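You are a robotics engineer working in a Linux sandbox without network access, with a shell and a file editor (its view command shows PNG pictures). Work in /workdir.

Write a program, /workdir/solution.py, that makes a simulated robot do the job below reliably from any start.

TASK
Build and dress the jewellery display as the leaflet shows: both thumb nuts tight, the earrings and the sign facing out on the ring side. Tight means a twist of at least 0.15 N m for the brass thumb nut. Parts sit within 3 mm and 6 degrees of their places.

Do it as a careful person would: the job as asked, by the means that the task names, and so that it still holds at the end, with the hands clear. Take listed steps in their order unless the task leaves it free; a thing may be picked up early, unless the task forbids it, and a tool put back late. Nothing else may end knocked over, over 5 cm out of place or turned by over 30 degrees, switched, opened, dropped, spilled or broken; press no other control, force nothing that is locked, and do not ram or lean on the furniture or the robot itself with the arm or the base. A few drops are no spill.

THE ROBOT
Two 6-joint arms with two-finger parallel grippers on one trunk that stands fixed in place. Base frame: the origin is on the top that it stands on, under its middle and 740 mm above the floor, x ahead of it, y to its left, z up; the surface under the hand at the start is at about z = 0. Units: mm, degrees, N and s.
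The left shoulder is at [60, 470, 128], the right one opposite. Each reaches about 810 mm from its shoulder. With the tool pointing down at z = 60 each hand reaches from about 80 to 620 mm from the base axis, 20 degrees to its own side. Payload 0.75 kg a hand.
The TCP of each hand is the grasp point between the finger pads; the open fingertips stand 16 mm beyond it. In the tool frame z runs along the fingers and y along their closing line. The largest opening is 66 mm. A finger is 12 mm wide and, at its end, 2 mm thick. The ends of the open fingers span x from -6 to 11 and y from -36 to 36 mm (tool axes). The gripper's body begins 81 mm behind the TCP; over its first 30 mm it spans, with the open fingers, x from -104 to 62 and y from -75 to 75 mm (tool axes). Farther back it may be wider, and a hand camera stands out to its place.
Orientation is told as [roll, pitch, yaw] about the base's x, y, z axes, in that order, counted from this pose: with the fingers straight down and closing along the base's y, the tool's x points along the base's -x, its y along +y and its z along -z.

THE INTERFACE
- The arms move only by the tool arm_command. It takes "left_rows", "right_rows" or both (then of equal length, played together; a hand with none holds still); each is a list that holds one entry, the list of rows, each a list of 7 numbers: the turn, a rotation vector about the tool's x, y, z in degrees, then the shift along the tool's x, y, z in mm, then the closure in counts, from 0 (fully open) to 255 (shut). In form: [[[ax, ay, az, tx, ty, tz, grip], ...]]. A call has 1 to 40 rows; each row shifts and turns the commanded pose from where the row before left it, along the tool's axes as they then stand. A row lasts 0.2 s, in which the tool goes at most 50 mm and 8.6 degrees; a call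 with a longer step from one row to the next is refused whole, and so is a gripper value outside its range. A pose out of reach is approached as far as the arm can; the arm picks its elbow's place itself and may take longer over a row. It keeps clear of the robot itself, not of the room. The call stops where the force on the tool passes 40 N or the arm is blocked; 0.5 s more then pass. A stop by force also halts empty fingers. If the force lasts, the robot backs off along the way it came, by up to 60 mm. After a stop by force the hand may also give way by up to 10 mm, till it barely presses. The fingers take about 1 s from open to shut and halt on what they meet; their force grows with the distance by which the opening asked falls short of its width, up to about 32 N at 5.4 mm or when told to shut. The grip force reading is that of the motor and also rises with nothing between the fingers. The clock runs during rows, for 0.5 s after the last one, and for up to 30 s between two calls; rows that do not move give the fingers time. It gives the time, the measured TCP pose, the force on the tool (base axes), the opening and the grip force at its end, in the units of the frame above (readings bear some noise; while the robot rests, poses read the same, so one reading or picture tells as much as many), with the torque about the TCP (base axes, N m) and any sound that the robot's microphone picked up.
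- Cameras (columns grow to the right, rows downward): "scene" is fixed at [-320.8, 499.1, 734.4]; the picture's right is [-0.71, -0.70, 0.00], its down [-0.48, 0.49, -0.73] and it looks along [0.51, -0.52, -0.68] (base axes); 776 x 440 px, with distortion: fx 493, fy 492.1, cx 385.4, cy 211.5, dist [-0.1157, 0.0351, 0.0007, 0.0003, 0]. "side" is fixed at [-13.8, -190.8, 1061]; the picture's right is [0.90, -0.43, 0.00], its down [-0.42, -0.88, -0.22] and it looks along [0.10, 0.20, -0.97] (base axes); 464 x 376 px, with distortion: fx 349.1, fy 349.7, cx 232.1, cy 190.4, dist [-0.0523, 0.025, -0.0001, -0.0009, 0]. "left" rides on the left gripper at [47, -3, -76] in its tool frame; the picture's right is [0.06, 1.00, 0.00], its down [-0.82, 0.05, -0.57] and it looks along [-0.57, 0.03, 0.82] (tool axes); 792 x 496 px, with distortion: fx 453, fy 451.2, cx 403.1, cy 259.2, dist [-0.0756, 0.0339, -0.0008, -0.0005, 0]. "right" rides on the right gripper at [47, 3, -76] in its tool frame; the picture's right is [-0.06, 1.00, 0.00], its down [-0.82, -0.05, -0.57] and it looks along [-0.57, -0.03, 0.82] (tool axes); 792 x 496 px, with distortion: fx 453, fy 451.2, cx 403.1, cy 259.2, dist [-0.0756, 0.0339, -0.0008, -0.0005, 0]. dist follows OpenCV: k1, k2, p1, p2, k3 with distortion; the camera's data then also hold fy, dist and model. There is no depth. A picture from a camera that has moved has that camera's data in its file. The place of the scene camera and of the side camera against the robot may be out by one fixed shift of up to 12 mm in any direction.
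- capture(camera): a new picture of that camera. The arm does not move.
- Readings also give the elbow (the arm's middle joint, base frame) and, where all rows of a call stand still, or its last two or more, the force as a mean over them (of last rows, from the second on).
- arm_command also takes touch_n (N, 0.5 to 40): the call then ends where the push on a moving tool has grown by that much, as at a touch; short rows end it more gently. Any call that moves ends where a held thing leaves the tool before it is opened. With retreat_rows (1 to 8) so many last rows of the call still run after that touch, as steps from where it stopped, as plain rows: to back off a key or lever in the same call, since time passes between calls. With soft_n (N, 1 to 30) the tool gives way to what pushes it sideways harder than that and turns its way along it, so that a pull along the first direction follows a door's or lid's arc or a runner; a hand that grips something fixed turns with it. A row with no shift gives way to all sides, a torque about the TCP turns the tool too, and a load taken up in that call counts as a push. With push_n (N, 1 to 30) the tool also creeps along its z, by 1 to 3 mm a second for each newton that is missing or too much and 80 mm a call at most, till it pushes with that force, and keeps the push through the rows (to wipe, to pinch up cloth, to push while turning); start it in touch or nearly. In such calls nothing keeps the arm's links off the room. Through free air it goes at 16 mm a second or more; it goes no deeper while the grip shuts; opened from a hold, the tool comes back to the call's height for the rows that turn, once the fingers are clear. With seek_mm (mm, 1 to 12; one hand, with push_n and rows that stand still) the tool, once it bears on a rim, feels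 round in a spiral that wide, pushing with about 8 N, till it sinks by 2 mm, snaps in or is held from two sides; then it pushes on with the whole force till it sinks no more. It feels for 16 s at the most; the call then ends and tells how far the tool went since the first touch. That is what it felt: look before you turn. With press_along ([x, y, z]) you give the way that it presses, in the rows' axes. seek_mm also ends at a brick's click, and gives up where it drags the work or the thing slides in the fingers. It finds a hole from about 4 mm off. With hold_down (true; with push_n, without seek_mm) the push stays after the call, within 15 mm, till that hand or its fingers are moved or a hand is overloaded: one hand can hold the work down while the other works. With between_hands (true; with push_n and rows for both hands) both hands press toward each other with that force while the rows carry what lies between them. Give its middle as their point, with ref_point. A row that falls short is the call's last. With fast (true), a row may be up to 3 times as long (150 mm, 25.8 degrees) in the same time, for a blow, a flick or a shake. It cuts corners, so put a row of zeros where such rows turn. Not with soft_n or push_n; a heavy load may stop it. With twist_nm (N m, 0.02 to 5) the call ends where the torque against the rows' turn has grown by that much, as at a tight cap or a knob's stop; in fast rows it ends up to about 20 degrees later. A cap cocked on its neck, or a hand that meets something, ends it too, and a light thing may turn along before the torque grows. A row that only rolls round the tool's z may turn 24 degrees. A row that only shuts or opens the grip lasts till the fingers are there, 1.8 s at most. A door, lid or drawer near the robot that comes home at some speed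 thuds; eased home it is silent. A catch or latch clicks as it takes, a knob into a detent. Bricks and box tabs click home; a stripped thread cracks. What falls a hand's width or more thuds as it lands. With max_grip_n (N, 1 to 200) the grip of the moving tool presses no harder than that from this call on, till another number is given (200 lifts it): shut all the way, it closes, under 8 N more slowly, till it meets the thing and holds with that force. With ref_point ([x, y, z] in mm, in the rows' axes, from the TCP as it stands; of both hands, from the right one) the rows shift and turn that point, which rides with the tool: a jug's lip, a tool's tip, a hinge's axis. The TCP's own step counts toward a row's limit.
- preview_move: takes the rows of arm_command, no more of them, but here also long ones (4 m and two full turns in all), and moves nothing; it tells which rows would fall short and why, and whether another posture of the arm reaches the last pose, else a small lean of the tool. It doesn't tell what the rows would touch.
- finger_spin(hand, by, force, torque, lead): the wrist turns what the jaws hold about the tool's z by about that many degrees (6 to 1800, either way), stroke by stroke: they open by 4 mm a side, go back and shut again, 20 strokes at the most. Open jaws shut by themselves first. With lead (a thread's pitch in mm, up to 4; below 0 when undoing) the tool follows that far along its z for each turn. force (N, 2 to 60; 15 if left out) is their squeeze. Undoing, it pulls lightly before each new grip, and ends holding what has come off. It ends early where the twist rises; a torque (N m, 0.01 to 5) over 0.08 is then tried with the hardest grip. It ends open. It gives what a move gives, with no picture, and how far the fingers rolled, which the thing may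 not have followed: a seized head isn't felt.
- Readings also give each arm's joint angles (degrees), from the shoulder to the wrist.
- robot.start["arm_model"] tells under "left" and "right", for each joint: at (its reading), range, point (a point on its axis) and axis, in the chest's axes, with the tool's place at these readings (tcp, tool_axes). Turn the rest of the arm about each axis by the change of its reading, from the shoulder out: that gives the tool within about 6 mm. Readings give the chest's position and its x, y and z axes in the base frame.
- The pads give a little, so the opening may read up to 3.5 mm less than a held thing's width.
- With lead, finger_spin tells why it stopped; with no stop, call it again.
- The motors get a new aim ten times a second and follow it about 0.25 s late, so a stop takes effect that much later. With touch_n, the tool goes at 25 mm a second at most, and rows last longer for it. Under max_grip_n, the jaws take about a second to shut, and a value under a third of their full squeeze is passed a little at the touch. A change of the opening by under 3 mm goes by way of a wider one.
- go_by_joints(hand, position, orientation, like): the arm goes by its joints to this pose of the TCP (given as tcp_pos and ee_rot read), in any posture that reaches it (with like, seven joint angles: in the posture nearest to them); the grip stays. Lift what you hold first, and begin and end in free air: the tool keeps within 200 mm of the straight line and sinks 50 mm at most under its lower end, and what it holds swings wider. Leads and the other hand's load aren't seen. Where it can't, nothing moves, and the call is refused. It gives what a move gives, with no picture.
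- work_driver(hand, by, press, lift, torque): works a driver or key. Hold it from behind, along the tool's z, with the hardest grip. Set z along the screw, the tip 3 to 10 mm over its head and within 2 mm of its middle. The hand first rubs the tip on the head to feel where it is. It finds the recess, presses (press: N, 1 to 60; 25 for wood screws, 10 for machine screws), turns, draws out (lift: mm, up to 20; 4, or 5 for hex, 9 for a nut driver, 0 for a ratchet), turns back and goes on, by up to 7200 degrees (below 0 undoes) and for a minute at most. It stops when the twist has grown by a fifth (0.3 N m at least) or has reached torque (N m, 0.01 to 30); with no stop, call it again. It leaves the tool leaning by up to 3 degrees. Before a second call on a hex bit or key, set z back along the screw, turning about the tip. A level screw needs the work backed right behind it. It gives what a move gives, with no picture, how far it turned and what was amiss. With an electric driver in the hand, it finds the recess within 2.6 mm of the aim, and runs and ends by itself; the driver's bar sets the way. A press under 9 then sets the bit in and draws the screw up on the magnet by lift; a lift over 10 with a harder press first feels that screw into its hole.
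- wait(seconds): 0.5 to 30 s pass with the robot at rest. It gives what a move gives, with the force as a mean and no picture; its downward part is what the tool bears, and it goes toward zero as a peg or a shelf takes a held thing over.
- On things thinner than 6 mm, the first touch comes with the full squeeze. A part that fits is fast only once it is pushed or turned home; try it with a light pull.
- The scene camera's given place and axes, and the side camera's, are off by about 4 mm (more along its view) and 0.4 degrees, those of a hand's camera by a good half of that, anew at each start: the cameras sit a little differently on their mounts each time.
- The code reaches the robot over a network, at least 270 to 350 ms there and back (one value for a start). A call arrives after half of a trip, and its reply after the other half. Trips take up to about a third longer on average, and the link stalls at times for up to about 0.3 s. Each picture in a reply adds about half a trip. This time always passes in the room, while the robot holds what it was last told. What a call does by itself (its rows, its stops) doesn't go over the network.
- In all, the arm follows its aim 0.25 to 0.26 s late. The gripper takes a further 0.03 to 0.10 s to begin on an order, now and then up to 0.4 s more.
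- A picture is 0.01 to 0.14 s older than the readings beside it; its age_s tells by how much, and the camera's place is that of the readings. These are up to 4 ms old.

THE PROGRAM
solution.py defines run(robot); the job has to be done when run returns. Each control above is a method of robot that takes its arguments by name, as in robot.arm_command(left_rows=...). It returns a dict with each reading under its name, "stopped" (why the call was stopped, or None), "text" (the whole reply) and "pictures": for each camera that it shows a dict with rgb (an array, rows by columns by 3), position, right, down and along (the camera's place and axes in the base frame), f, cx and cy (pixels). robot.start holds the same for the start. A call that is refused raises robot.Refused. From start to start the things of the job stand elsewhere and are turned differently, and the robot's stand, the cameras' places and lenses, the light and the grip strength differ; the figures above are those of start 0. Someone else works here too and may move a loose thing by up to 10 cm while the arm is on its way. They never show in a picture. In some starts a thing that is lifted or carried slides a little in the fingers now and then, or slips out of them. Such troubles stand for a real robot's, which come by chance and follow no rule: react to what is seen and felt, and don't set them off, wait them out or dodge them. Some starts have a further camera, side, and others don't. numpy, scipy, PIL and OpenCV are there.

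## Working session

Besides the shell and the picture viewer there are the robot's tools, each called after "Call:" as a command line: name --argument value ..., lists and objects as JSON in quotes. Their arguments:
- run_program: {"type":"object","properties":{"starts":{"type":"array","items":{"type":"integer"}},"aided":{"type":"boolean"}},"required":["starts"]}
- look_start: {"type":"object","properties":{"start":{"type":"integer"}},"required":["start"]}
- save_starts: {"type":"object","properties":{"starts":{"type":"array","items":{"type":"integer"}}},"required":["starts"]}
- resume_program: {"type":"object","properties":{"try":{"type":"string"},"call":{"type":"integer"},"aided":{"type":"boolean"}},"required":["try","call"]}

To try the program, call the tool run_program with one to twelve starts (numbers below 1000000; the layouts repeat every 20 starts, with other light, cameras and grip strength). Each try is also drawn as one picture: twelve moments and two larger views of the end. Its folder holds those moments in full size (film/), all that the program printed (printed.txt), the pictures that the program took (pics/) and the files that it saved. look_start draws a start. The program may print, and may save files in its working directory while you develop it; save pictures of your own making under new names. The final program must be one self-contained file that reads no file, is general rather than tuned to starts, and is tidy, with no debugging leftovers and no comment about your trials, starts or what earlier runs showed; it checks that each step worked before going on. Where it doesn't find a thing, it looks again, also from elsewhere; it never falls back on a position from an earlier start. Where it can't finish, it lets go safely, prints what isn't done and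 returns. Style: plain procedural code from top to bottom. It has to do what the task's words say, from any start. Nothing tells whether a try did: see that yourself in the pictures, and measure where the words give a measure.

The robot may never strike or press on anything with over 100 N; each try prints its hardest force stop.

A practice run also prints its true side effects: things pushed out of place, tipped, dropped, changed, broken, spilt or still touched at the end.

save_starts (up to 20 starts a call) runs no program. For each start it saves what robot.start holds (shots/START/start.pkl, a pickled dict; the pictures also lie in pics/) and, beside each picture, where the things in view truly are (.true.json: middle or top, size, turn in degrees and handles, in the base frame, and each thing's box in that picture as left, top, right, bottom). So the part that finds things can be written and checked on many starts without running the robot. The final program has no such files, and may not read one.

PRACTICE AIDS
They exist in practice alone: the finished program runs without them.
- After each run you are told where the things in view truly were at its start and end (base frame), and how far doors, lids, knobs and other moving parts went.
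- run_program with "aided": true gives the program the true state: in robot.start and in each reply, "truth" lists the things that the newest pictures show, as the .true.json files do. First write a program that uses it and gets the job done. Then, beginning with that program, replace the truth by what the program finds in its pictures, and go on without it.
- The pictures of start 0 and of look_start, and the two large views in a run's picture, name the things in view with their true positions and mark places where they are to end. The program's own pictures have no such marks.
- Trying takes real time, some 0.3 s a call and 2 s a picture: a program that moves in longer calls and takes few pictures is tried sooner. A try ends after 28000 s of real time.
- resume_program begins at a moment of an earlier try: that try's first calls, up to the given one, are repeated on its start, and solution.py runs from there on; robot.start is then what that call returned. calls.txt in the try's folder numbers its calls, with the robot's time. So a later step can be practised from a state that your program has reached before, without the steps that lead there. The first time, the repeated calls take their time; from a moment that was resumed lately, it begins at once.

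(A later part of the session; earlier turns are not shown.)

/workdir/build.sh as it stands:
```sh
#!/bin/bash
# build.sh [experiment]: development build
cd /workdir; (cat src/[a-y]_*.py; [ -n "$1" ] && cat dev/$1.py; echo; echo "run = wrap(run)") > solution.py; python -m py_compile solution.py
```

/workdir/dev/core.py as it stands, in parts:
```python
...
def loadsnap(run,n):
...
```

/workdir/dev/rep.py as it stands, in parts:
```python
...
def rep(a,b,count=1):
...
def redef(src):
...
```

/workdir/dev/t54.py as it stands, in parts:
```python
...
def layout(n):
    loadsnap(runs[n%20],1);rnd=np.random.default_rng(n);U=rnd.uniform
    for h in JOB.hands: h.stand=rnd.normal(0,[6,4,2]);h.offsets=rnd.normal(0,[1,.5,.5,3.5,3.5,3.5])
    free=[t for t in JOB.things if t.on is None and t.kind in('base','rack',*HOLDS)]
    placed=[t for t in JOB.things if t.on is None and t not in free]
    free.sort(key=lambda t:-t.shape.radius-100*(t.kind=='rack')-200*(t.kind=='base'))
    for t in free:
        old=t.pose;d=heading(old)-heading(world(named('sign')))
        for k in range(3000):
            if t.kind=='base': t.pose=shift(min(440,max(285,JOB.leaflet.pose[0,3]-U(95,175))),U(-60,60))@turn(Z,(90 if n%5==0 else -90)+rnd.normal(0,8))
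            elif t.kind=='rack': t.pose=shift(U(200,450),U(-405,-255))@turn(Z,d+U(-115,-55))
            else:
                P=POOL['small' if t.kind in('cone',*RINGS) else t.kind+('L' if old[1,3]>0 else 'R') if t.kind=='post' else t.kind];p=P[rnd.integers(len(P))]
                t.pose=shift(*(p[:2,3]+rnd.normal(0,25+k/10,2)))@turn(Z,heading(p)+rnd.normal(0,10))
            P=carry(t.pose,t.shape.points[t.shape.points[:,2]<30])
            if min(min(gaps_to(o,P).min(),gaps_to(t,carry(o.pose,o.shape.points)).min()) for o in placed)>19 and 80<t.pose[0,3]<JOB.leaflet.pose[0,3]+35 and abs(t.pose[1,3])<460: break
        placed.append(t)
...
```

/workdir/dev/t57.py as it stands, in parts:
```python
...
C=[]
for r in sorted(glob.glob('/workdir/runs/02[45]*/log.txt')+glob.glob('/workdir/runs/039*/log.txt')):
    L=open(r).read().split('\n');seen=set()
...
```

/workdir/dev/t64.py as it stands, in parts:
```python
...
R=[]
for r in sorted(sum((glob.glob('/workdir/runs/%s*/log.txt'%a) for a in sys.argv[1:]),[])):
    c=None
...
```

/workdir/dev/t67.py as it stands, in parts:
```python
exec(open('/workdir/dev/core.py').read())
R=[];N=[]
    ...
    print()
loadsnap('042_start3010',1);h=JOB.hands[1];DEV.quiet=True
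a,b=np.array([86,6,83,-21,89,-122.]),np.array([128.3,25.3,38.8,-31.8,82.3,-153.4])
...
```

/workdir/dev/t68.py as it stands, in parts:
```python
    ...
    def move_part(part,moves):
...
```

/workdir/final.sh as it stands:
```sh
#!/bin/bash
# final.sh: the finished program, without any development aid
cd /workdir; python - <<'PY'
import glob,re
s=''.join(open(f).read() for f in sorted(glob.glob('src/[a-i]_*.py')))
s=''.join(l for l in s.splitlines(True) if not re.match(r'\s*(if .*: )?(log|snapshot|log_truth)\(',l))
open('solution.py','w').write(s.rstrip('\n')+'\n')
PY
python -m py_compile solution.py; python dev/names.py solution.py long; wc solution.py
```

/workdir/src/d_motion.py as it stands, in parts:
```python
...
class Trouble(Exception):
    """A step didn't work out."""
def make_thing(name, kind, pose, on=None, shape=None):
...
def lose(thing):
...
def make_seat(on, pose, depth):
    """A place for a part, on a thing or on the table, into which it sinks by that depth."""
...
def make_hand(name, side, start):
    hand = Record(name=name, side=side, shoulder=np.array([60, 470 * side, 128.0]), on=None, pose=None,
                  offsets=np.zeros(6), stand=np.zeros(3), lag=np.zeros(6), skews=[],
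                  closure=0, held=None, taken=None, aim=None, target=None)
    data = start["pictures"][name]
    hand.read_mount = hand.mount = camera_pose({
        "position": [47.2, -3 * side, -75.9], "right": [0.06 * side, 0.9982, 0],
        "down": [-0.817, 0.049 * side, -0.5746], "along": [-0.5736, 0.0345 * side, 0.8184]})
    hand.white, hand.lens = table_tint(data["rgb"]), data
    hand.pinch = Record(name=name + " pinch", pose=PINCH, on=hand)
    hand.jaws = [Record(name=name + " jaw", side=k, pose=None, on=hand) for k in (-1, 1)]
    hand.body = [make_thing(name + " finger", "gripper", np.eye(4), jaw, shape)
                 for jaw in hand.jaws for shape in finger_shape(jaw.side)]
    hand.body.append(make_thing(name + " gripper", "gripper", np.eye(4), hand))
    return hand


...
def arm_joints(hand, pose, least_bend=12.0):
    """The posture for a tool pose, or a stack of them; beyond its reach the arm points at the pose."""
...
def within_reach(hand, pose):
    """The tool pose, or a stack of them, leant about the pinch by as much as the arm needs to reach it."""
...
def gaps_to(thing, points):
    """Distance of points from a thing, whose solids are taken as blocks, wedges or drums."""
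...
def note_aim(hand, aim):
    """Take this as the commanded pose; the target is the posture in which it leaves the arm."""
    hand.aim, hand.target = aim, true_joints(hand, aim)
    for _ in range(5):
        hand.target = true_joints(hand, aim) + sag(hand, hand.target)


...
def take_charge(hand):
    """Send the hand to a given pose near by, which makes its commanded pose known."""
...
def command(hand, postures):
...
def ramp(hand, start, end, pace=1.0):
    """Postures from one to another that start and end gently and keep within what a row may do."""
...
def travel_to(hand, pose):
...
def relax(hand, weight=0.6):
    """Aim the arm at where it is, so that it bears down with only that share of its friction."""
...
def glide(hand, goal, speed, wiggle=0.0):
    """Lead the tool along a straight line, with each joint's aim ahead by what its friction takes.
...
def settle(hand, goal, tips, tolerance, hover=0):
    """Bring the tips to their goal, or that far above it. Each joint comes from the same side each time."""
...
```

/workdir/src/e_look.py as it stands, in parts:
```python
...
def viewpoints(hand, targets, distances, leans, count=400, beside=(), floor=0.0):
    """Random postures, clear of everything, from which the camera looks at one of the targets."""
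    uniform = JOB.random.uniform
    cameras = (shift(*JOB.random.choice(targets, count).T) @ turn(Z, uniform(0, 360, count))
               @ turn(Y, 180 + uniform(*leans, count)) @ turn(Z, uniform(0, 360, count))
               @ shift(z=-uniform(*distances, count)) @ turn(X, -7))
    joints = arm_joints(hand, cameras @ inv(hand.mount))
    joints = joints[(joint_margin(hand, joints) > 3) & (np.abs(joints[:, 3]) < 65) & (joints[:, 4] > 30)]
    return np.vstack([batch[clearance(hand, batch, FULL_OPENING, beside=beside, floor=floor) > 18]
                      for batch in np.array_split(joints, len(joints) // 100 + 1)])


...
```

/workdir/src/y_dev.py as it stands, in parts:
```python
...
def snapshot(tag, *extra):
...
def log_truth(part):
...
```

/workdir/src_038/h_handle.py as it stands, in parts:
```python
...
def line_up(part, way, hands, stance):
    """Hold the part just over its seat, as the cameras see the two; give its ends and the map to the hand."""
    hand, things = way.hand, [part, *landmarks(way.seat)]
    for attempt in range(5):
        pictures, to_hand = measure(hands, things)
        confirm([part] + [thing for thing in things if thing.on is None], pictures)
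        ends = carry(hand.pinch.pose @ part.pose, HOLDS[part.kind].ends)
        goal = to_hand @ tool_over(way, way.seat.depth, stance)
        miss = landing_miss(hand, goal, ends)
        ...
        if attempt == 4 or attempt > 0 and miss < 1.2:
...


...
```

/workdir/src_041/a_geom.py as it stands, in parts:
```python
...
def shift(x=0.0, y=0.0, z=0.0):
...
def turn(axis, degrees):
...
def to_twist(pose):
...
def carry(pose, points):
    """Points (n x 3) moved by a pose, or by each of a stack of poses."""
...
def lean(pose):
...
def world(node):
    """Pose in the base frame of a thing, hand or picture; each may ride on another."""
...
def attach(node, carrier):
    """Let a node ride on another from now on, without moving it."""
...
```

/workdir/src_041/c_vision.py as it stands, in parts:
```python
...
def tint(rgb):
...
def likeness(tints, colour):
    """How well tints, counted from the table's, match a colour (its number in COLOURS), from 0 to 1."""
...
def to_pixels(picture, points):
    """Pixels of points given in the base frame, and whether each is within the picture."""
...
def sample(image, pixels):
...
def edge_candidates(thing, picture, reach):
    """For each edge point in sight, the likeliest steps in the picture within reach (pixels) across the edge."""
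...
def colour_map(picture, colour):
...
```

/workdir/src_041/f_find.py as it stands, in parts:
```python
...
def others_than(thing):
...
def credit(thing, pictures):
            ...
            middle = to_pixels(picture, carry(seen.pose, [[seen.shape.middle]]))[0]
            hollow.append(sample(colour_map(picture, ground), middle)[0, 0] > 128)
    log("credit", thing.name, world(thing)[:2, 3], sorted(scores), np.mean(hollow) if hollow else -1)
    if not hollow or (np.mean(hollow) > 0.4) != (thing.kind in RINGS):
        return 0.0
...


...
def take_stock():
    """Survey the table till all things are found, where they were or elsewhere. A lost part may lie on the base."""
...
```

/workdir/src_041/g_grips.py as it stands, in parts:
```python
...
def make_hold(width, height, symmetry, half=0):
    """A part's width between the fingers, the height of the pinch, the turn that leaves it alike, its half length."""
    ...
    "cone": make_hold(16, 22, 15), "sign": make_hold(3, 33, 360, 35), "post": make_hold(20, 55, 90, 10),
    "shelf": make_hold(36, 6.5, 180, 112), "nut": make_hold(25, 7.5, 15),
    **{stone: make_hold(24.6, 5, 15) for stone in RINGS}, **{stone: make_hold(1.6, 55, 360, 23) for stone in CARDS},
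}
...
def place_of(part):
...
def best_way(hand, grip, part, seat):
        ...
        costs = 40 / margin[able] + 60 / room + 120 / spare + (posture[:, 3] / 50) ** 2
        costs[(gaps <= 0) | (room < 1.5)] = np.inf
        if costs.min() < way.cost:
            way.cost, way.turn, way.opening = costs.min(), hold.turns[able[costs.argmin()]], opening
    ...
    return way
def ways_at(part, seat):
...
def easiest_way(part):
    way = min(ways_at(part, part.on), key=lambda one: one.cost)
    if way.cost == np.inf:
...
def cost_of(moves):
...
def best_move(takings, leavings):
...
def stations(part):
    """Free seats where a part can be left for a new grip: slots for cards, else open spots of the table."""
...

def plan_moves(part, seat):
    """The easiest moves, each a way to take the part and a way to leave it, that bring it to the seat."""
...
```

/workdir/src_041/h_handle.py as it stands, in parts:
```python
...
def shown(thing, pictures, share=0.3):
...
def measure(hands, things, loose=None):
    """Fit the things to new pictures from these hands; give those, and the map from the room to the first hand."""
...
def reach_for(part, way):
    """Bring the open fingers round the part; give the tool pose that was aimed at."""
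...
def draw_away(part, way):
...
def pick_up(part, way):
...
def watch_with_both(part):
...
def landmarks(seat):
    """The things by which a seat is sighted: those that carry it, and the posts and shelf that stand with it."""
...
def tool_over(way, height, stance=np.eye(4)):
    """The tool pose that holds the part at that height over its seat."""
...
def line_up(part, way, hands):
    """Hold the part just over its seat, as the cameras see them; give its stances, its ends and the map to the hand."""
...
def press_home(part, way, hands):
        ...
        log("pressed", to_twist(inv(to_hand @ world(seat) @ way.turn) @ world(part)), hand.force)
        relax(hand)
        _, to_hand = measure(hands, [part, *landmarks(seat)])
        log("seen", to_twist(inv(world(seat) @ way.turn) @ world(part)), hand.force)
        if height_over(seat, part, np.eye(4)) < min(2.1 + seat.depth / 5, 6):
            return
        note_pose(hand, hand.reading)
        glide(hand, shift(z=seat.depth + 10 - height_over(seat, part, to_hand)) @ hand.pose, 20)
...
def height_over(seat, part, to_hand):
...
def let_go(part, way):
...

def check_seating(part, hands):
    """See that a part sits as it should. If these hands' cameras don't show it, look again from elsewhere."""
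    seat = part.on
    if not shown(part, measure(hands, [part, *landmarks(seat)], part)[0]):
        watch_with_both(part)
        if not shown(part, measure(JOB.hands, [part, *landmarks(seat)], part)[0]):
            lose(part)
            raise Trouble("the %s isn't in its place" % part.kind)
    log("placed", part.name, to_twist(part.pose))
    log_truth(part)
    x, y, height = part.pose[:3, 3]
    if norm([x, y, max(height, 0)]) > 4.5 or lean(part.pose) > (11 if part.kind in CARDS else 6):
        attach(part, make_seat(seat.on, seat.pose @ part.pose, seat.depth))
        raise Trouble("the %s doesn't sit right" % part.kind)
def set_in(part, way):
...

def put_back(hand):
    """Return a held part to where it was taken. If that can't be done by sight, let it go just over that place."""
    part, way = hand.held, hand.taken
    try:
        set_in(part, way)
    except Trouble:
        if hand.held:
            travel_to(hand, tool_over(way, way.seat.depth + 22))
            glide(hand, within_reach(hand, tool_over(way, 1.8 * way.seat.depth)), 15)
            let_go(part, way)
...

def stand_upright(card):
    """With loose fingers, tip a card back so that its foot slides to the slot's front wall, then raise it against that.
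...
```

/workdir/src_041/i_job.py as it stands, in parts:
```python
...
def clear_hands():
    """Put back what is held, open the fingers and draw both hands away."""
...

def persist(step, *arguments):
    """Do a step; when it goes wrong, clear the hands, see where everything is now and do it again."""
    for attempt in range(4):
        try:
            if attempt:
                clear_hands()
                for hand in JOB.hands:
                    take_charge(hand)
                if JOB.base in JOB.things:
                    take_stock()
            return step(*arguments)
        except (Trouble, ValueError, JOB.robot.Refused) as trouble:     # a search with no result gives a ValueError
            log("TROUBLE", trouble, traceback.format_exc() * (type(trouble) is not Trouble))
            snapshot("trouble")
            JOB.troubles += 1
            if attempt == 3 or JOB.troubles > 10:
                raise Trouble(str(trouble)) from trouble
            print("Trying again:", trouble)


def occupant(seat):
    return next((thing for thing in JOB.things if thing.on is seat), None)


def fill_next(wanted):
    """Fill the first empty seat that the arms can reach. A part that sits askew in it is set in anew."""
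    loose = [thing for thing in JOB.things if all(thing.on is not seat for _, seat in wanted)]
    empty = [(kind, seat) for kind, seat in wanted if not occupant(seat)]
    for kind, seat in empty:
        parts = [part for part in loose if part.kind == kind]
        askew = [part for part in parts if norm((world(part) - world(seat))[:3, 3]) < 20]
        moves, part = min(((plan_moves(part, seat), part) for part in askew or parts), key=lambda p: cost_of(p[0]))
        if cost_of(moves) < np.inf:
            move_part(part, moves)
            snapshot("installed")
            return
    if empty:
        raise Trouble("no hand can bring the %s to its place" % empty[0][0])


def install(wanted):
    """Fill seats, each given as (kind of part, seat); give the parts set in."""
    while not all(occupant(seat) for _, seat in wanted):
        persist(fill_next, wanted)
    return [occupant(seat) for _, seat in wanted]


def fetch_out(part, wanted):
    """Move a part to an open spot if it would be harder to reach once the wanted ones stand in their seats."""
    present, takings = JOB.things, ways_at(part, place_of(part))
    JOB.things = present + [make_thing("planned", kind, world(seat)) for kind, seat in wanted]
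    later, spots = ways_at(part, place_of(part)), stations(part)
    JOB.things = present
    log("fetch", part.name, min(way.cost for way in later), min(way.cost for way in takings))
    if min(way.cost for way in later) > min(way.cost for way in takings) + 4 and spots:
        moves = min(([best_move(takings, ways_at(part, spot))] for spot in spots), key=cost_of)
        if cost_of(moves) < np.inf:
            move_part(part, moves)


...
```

```bash
cd /workdir; python - <<'E'
exec(open('/workdir/dev/rep.py').read())
# glare
rep('''            hollow.append(sample(colour_map(picture, ground), middle)[0, 0] > 128)
''','''            glare = sample(picture.rgb, middle).max() > 240
            hollow.append(sample(colour_map(picture, ground), middle)[0, 0] > 128 and not glare)
''')
# views in front of the pole
rep('''    """Random postures, clear of everything, from which the camera looks at one of the targets."""''',
'''    """Random postures, clear of everything and ahead of the pole, from which the camera looks at a target."""''')
rep('''    joints = arm_joints(hand, cameras @ inv(hand.mount))
''','''    joints = arm_joints(hand, cameras[cameras[:, 0, 3] > 60] @ inv(hand.mount))
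''')
# postures that have failed
rep('''lag=np.zeros(6), skews=[],
''','''lag=np.zeros(6), skews=[], mishaps=[],
''')
rep('''        costs[(gaps <= 0) | (room < 1.5)] = np.inf
''','''        costs += sum(20 * np.exp(-(norm(posture - mishap, axis=1) / 45) ** 2) for mishap in hand.mishaps)
        costs[(gaps <= 0) | (room < 1.5)] = np.inf
''')
redef('''def persist(step, *arguments):
    """Do a step; when it goes wrong, clear the hands, see where everything is now and try it in another posture."""
    for hand in JOB.hands:
        hand.mishaps = []
    for attempt in range(6):
        try:
            if attempt:
                clear_hands()
                for hand in JOB.hands:
                    take_charge(hand)
                if JOB.base in JOB.things:
                    take_stock()
            return step(*arguments)
        except (Trouble, ValueError, JOB.robot.Refused) as trouble:     # a search with no result gives a ValueError
            log("TROUBLE", trouble, traceback.format_exc() * (type(trouble) is not Trouble))
            snapshot("trouble")
            JOB.troubles += 1
            if attempt == 5 or JOB.troubles > 12:
                raise Trouble(str(trouble)) from trouble
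            print("Trying again:", trouble)
            for hand in JOB.hands:
                hand.mishaps.append(hand.joints)
''')
# seating
redef('''def check_seating(part, hands):
    """See that a part sits as it should. If these hands' cameras don't show that, look again from elsewhere."""
    seat, things = part.on, [part, *landmarks(part.on)]
    if shown(part, measure(hands, things, part)[0]) and sits_right(part):
        return
    watch_with_both(part)
    if not shown(part, measure(JOB.hands, things, part)[0]):
        lose(part)
        raise Trouble("the %s isn't in its place" % part.kind)
    if not sits_right(part):
        attach(part, make_seat(seat.on, seat.pose @ part.pose, seat.depth))
        raise Trouble("the %s doesn't sit right" % part.kind)
''')
rep('''def check_seating(part, hands):''','''def sits_right(part):
    log("placed", part.name, to_twist(part.pose))
    log_truth(part)
    x, y, height = part.pose[:3, 3]
    return norm([x, y, max(height, 0)]) < 4.5 and lean(part.pose) < (11 if part.kind in CARDS else 6)


def check_seating(part, hands):''')
# nut on the stud's tip
rep('''    for _ in range(5):
        stances, ends, to_hand = line_up(part, way, hands)''','''    for attempt in range(5):
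        stances, ends, to_hand = line_up(part, way, hands)''')
rep('''        relax(hand)
        _, to_hand = measure(hands, [part, *landmarks(seat)])
''','''        felt = height_over(seat, part, to_hand)
        relax(hand)
        _, to_hand = measure(hands, [part, *landmarks(seat)])
''')
rep('''        if height_over(seat, part, np.eye(4)) < min(2.1 + seat.depth / 5, 6):
            return
''','''        seen = height_over(seat, part, np.eye(4))
        on_stud_tip = part.kind == "nut" and seat.depth and min(felt, seen) > 1.1 + 0.3 * attempt
        if seen < min(2.1 + seat.depth / 5, 6) and not on_stud_tip:
            return
''')
redef('''def put_back(hand):
    """Return a held part to where it was taken."""
    part, way = hand.held, hand.taken
    try:
        set_in(part, way)
    except Trouble:
        if hand.held:
            set_down(part, way)
''')
rep('''def put_back(hand):''','''def set_down(part, way):
    """Let a part go on the table or just over a seat, without lining it up by sight."""
    travel_to(way.hand, tool_over(way, way.seat.depth + 22))
    glide(way.hand, within_reach(way.hand, tool_over(way, 1.8 * way.seat.depth)), 15)
    let_go(part, way)


def put_back(hand):''')
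rep('''def stand_upright(card):''','''def drag_clear(shelf):
    """With the shut fingertips on its top, slide the shelf along the table to where there is room to grip it."""
    pulls = carry(turn(Z, range(0, 360, 15)), [[length, 0, 0] for length in range(0, 61, 10)])
    skins = carry(shelf.pose, shelf.shape.points[::4]) + pulls[:, :, None]
    room = np.min([gaps_to(thing, skins).min(2) for thing in others_than(shelf)], 0)
    unblocked = np.minimum.accumulate(room, 1) > room[0, 0] - 1
    pull = pulls[unblocked][np.argmax((room.clip(max=45) - 0.1 * norm(pulls, axis=2))[unblocked])]
    way = easiest_way(make_thing(shelf.name, "shelf top", shelf.pose, shape=shelf.shape))
    hand, way.opening = way.hand, 0
    pressing = shift(z=-11) @ reach_for(shelf, way)
    for pose in pressing, shift(*pull) @ pressing:
        command(hand, ramp(hand, hand.target, arm_joints(hand, pose), 0.06))
        log("dragged", pull, hand.force, to_twist(inv(pose) @ hand.pose))
    shelf.pose = shift(*pull) @ shelf.pose
    relax(hand)
    draw_away(shelf, way)


def stand_upright(card):''')
rep('''    "shelf": make_hold(36, 6.5, 180, 112), "nut": make_hold(25, 7.5, 15),
''','''    "shelf": make_hold(36, 6.5, 180, 112), "shelf top": make_hold(0, 22, 15), "nut": make_hold(25, 7.5, 15),
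''')
rep('''    way = min(ways_at(part, part.on), key=lambda one: one.cost)''','''    way = min(ways_at(part, place_of(part)), key=lambda one: one.cost)''')
rep('''def plan_moves(part, seat):''','''def move_aside(part, spots):
    """The easiest move that brings the part to one of the spots."""
    takings = ways_at(part, place_of(part))
    return min((best_move(takings, ways_at(part, spot)) for spot in spots), key=lambda move: cost_of([move]))


def plan_moves(part, seat):''')
redef('''def fill_next(wanted):
    """Fill the first empty seat that the arms can reach. A part that sits askew in it is set in anew."""
    loose = [thing for thing in JOB.things if all(thing.on is not seat for _, seat in wanted)]
    empty = [(kind, seat) for kind, seat in wanted if not occupant(seat)]
    for kind, seat in empty:
        parts = [part for part in loose if part.kind == kind]
        askew = [part for part in parts if norm((world(part) - world(seat))[:3, 3]) < 20]
        if askew and kind == "nut":             # it would stay tipped between the pads; on the table it rights itself
            taking, leaving = move_aside(askew[0], stations(askew[0]))
            if taking.cost + leaving.cost < np.inf:
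                pick_up(askew[0], taking)
                set_down(askew[0], leaving)
        moves, part = min(((plan_moves(part, seat), part) for part in askew or parts), key=lambda p: cost_of(p[0]))
        if cost_of(moves) < np.inf:
            move_part(part, moves)
            snapshot("installed")
            return
        if kind == "shelf" and part.on is None:
            drag_clear(part)
    if empty:
        raise Trouble("no hand could bring the %s to its place" % empty[0][0])


def fetch_out(part, wanted):
    """Move a part to an open spot if it would be harder to reach once the wanted ones stand in their seats."""
    present, now = JOB.things, ways_at(part, place_of(part))
    JOB.things = present + [make_thing("planned", kind, world(seat)) for kind, seat in wanted]
    later, spots = ways_at(part, place_of(part)), stations(part)
    JOB.things = present
    log("fetch", part.name, min(way.cost for way in later), min(way.cost for way in now))
    if min(way.cost for way in later) > min(way.cost for way in now) + 4 and spots:
        moves = [move_aside(part, spots)]
        if cost_of(moves) < np.inf:
            move_part(part, moves)
''')
E
cat > dev/t69.py <<'E'
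exec(open('/workdir/dev/core.py').read())
DEV.quiet=True
R={}
for run in sorted(glob.glob('runs/04[02]*')+glob.glob('runs/039*')+glob.glob('runs/025*')):
    ns=[int(l.split()[4]) for l in open(run+'/log.txt') if 'SNAP' in l and 'found' in l]
    P,=loadsnap(run[5:],ns[2] if '042_start3010' in run else ns[0])
    for t in JOB.things:
        if t.kind in('nut',*RINGS):
            H=[]
            for p in P:
                if to_pixels(p,carry(t.pose,[t.shape.middle]))[1][0] and edge_candidates(t,p,3).share>.4:
                    m=to_pixels(p,carry(t.pose,[[t.shape.middle]]))[0];c=sample(cv2.GaussianBlur(p.rgb,(0,0),1),m).astype(np.float32)
                    h=likeness(tint(c)-p.white,0)[0,0]>.5;H.append([h,h and c.max()<=240])
            R.setdefault(t.kind,[]).append(np.mean(H,0))
for k in R:
    a=np.array(R[k]);print(k,len(a),*((np.sort(a,0)[-5:] if k=='nut' else np.sort(a,0)[:5]).T))
E
time python dev/t69.py; grep -h -B2 " placed " runs/0{39,40,42}*/log.txt | grep measure | awk -F'|' 'NF>2{split($2,a," "); split($3,b," "); k=a[1]; if(k~/jade|amber|ameth/)k="ring"; if(k~/turq|carn|lapis/)k="card"; print k, substr(a[2],1,4), substr(b[2],1,4)}' | python -c "
import sys,numpy as np
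D={}
for l in sys.stdin: k,a,b=l.split();D.setdefault(k,[]).append([float(a),float(b),max(float(a),float(b))])
for k in D: print(k,len(D[k]),*np.percentile(D[k],[0,5,25,50],axis=0).T.round(2))"
```

```text
nut 62 [0.   0.   0.   0.08 0.4 ] [0. 0. 0. 0. 0.]
jade 31 [0.67 0.8  0.83 0.86 0.86] [0.67 0.8  0.83 0.86 0.86]
amber 31 [0.5  0.5  0.6  0.75 0.75] [0.5  0.5  0.6  0.75 0.75]
amethyst 31 [0.67 0.75 0.75 0.8  0.8 ] [0.67 0.75 0.75 0.8  0.8 ]
cone 57 [0.72 0.72 0.81 0.87] [0.56 0.63 0.7  0.75] [0.72 0.76 0.82 0.88]
ring 56 [0.18 0.38 0.62 0.74] [0.29 0.48 0.7  0.74] [0.67 0.7  0.75 0.78]
sign 18 [0.28 0.47 0.59 0.76] [0.51 0.61 0.88 0.92] [0.51 0.61 0.88 0.92]
post 36 [0.67 0.71 0.78 0.84] [0.59 0.71 0.78 0.82] [0.76 0.78 0.85 0.87]
shelf 18 [0.74 0.75 0.77 0.78] [0.56 0.56 0.58 0.64] [0.74 0.75 0.77 0.79]
nut 36 [0.54 0.57 0.61 0.65] [0.65 0.68 0.76 0.78] [0.67 0.68 0.76 0.78]
card 59 [0.2  0.24 0.38 0.52] [0.43 0.6  0.67 0.73] [0.58 0.62 0.68 0.75]
real	0m11.746s
user	0m10.589s
sys	0m0.405s
```

```bash
cd /workdir; python - <<'E'
exec(open('/workdir/dev/rep.py').read())
rep("(np.mean(hollow) > 0.4) != (thing.kind in RINGS)","(np.mean(hollow) > 0.3) != (thing.kind in RINGS)")
redef('''def sits_right(part, pictures):
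    log("placed", part.name, to_twist(part.pose))
    log_truth(part)
    x, y, height = part.pose[:3, 3]
    upright = lean(part.pose) < (11 if part.kind in CARDS else 6)
    return shown(part, pictures, 0.5) and upright and norm([x, y, max(height, 0)]) < 4.5


def check_seating(part, hands):
    """See that a part sits as it should. If these hands' cameras don't show that, look again from elsewhere."""
    seat, things = part.on, [part, *landmarks(part.on)]
    if sits_right(part, measure(hands, things, part)[0]):
        return
    watch_with_both(part)
    pictures, _ = measure(JOB.hands, things, part)
    if not shown(part, pictures):
        lose(part)
        raise Trouble("the %s isn't in its place" % part.kind)
    if not sits_right(part, pictures):
        attach(part, make_seat(seat.on, seat.pose @ part.pose, seat.depth))
        raise Trouble("the %s doesn't sit right" % part.kind)
''')
E
cat > dev/x20.py <<'E'


_line_up, _height_over, _fill_next, _install = line_up, height_over, fill_next, install
XP = Record(bias=0, dragged=False, mode=None)
MODES = {(301, 7): "retry", (407, 16): "retry", (288, 8): "retry", (344, -38): "retry", (380, 30): "miss", (415, 10): "miss",
         (354, -11): "miss", (439, -47): "miss", (389, -27): "tip", (387, -59): "tip", (392, 23): "tip", (352, 22): "tip"}
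def install(wanted):
    XP.mode = XP.mode or MODES[min(MODES, key=lambda k: norm(JOB.base.pose[:2, 3] - k))]
    return _install([w for w in wanted if w[0] in ("post", "shelf", "nut")])
def tighten(nut, run): pass
def name_cards(): pass
def straighten(cards): pass
def fill_next(wanted):
    if wanted[0][0] == "shelf" and not XP.dragged:
        XP.dragged = True
        shelf = [t for t in JOB.things if t.kind == "shelf"][0]
        if min(gaps_to(t, carry(shelf.pose, shelf.shape.points)).min() for t in others_than(shelf)) < 38:
            log("XP drag from", to_twist(shelf.pose)); drag_clear(shelf); log("XP drag to", to_twist(shelf.pose))
            raise Trouble("dragged")
    return _fill_next(wanted)
def line_up(part, way, hands):
    stances, ends, to_hand = _line_up(part, way, hands)
    XP.bias = 0
    if part.kind == "nut" and way.seat.depth: log("XP lined", [(t["centre"][2], t["tilt"]) for t in DEV.truth if t["name"] in ("slotted shelf", "square post")].__repr__())
    if part.kind == "nut" and way.seat.depth and not hasattr(part, "tried"):
        part.tried = True
        XP.bias = dict(retry=2, miss=0, tip=-3)[XP.mode]
        off = carry(turn(Z, JOB.random.uniform(0, 360)), [[JOB.random.uniform(3, 4.5), 0, 0]])[0]
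        log("XP", XP.mode, off)
        if XP.mode != "retry":
            to_hand = shift(*off) @ to_hand
            settle(way.hand, to_hand @ tool_over(way, way.seat.depth), ends, 0.8, 7)
    return stances, ends, to_hand
def height_over(*a): return _height_over(*a) + XP.bias
E
cat > dev/t70.py <<'E'
exec(open('/workdir/dev/core.py').read())
import re
runs={int(r.split('start')[1])%20:os.path.basename(r) for a in('024','025') for r in sorted(glob.glob('/workdir/runs/'+a+'*'))}
def reach_for(p,way): print('way',way.hand.name,way.cost,180-lean(way.grip),end=' ');return world(way.seat)@way.turn@way.grip
command=relax=draw_away=lambda *a:None
DEV.quiet=True
for n,x,y in [(0,209,68),(0, 206, -61), (2, 186, -46), (2, 90, -35), (6, 327, 24), (12, 73, 45), (14, 96, -22), (19, 116, 25)]:
    ns=[int(l.split()[4]) for l in open(f'runs/{runs[n]}/log.txt') if 'SNAP' in l and 'installed' in l]
    loadsnap(runs[n],ns[8])
    for h in JOB.hands: h.mishaps=[]
    s=[t for t in JOB.things if t.kind=='shelf'][0];s.pose[:2,3]=x,y
    c=lambda:min(w.cost for w in ways_at(s,place_of(s)))
    print(n,x,y,c(),end=' ');drag_clear(s);print(s.pose[:2,3],c())
E
python dev/t70.py; sed -i 's/h.stand=rnd.normal/h.mishaps=[];h.stand=rnd.normal/' dev/t48.py dev/t54.py; ./final.sh; ./build.sh x20
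```

```text
0 209 68 inf way left 25.905795200390845 0.0 [169.  68.] 8.89430923070241
0 206 -61 inf way right 25.927019219782185 0.0 [167.36 -50.65] 8.492968750229938
2 186 -46 inf way right 25.952293423601194 0.0 [147.36 -35.65] 10.86714652529722
2 90 -35 inf way right 34.62748250140343 11.999999999999972 [120. -35.] 40.23233810289203
6 327 24 inf way left 26.442655539142002 0.0 [287.  24.] 9.120903717019559
12 73 45 inf way left 41.41792965527832 18.0 [113.  45.] 19.717418553137005
14 96 -22 inf way right 29.729387890772045 6.0 [126. -22.] 21.461626497206154
19 116 25 42.75019292528971 way left 25.988592745741954 0.0 [126.  25.] 19.947643361406783
unused local row in stones_of
 1901 11270 92027 solution.py
```

```bash
cd /workdir/dev; rm -rf /tmp/mc; mkdir /tmp/mc; (OMP_NUM_THREADS=1 nohup nice -n 19 python t54.py 'range(100,150)' 1 > /tmp/mc/a.txt 2>&1 &) ; sleep 3; echo started
```

```text
started
```

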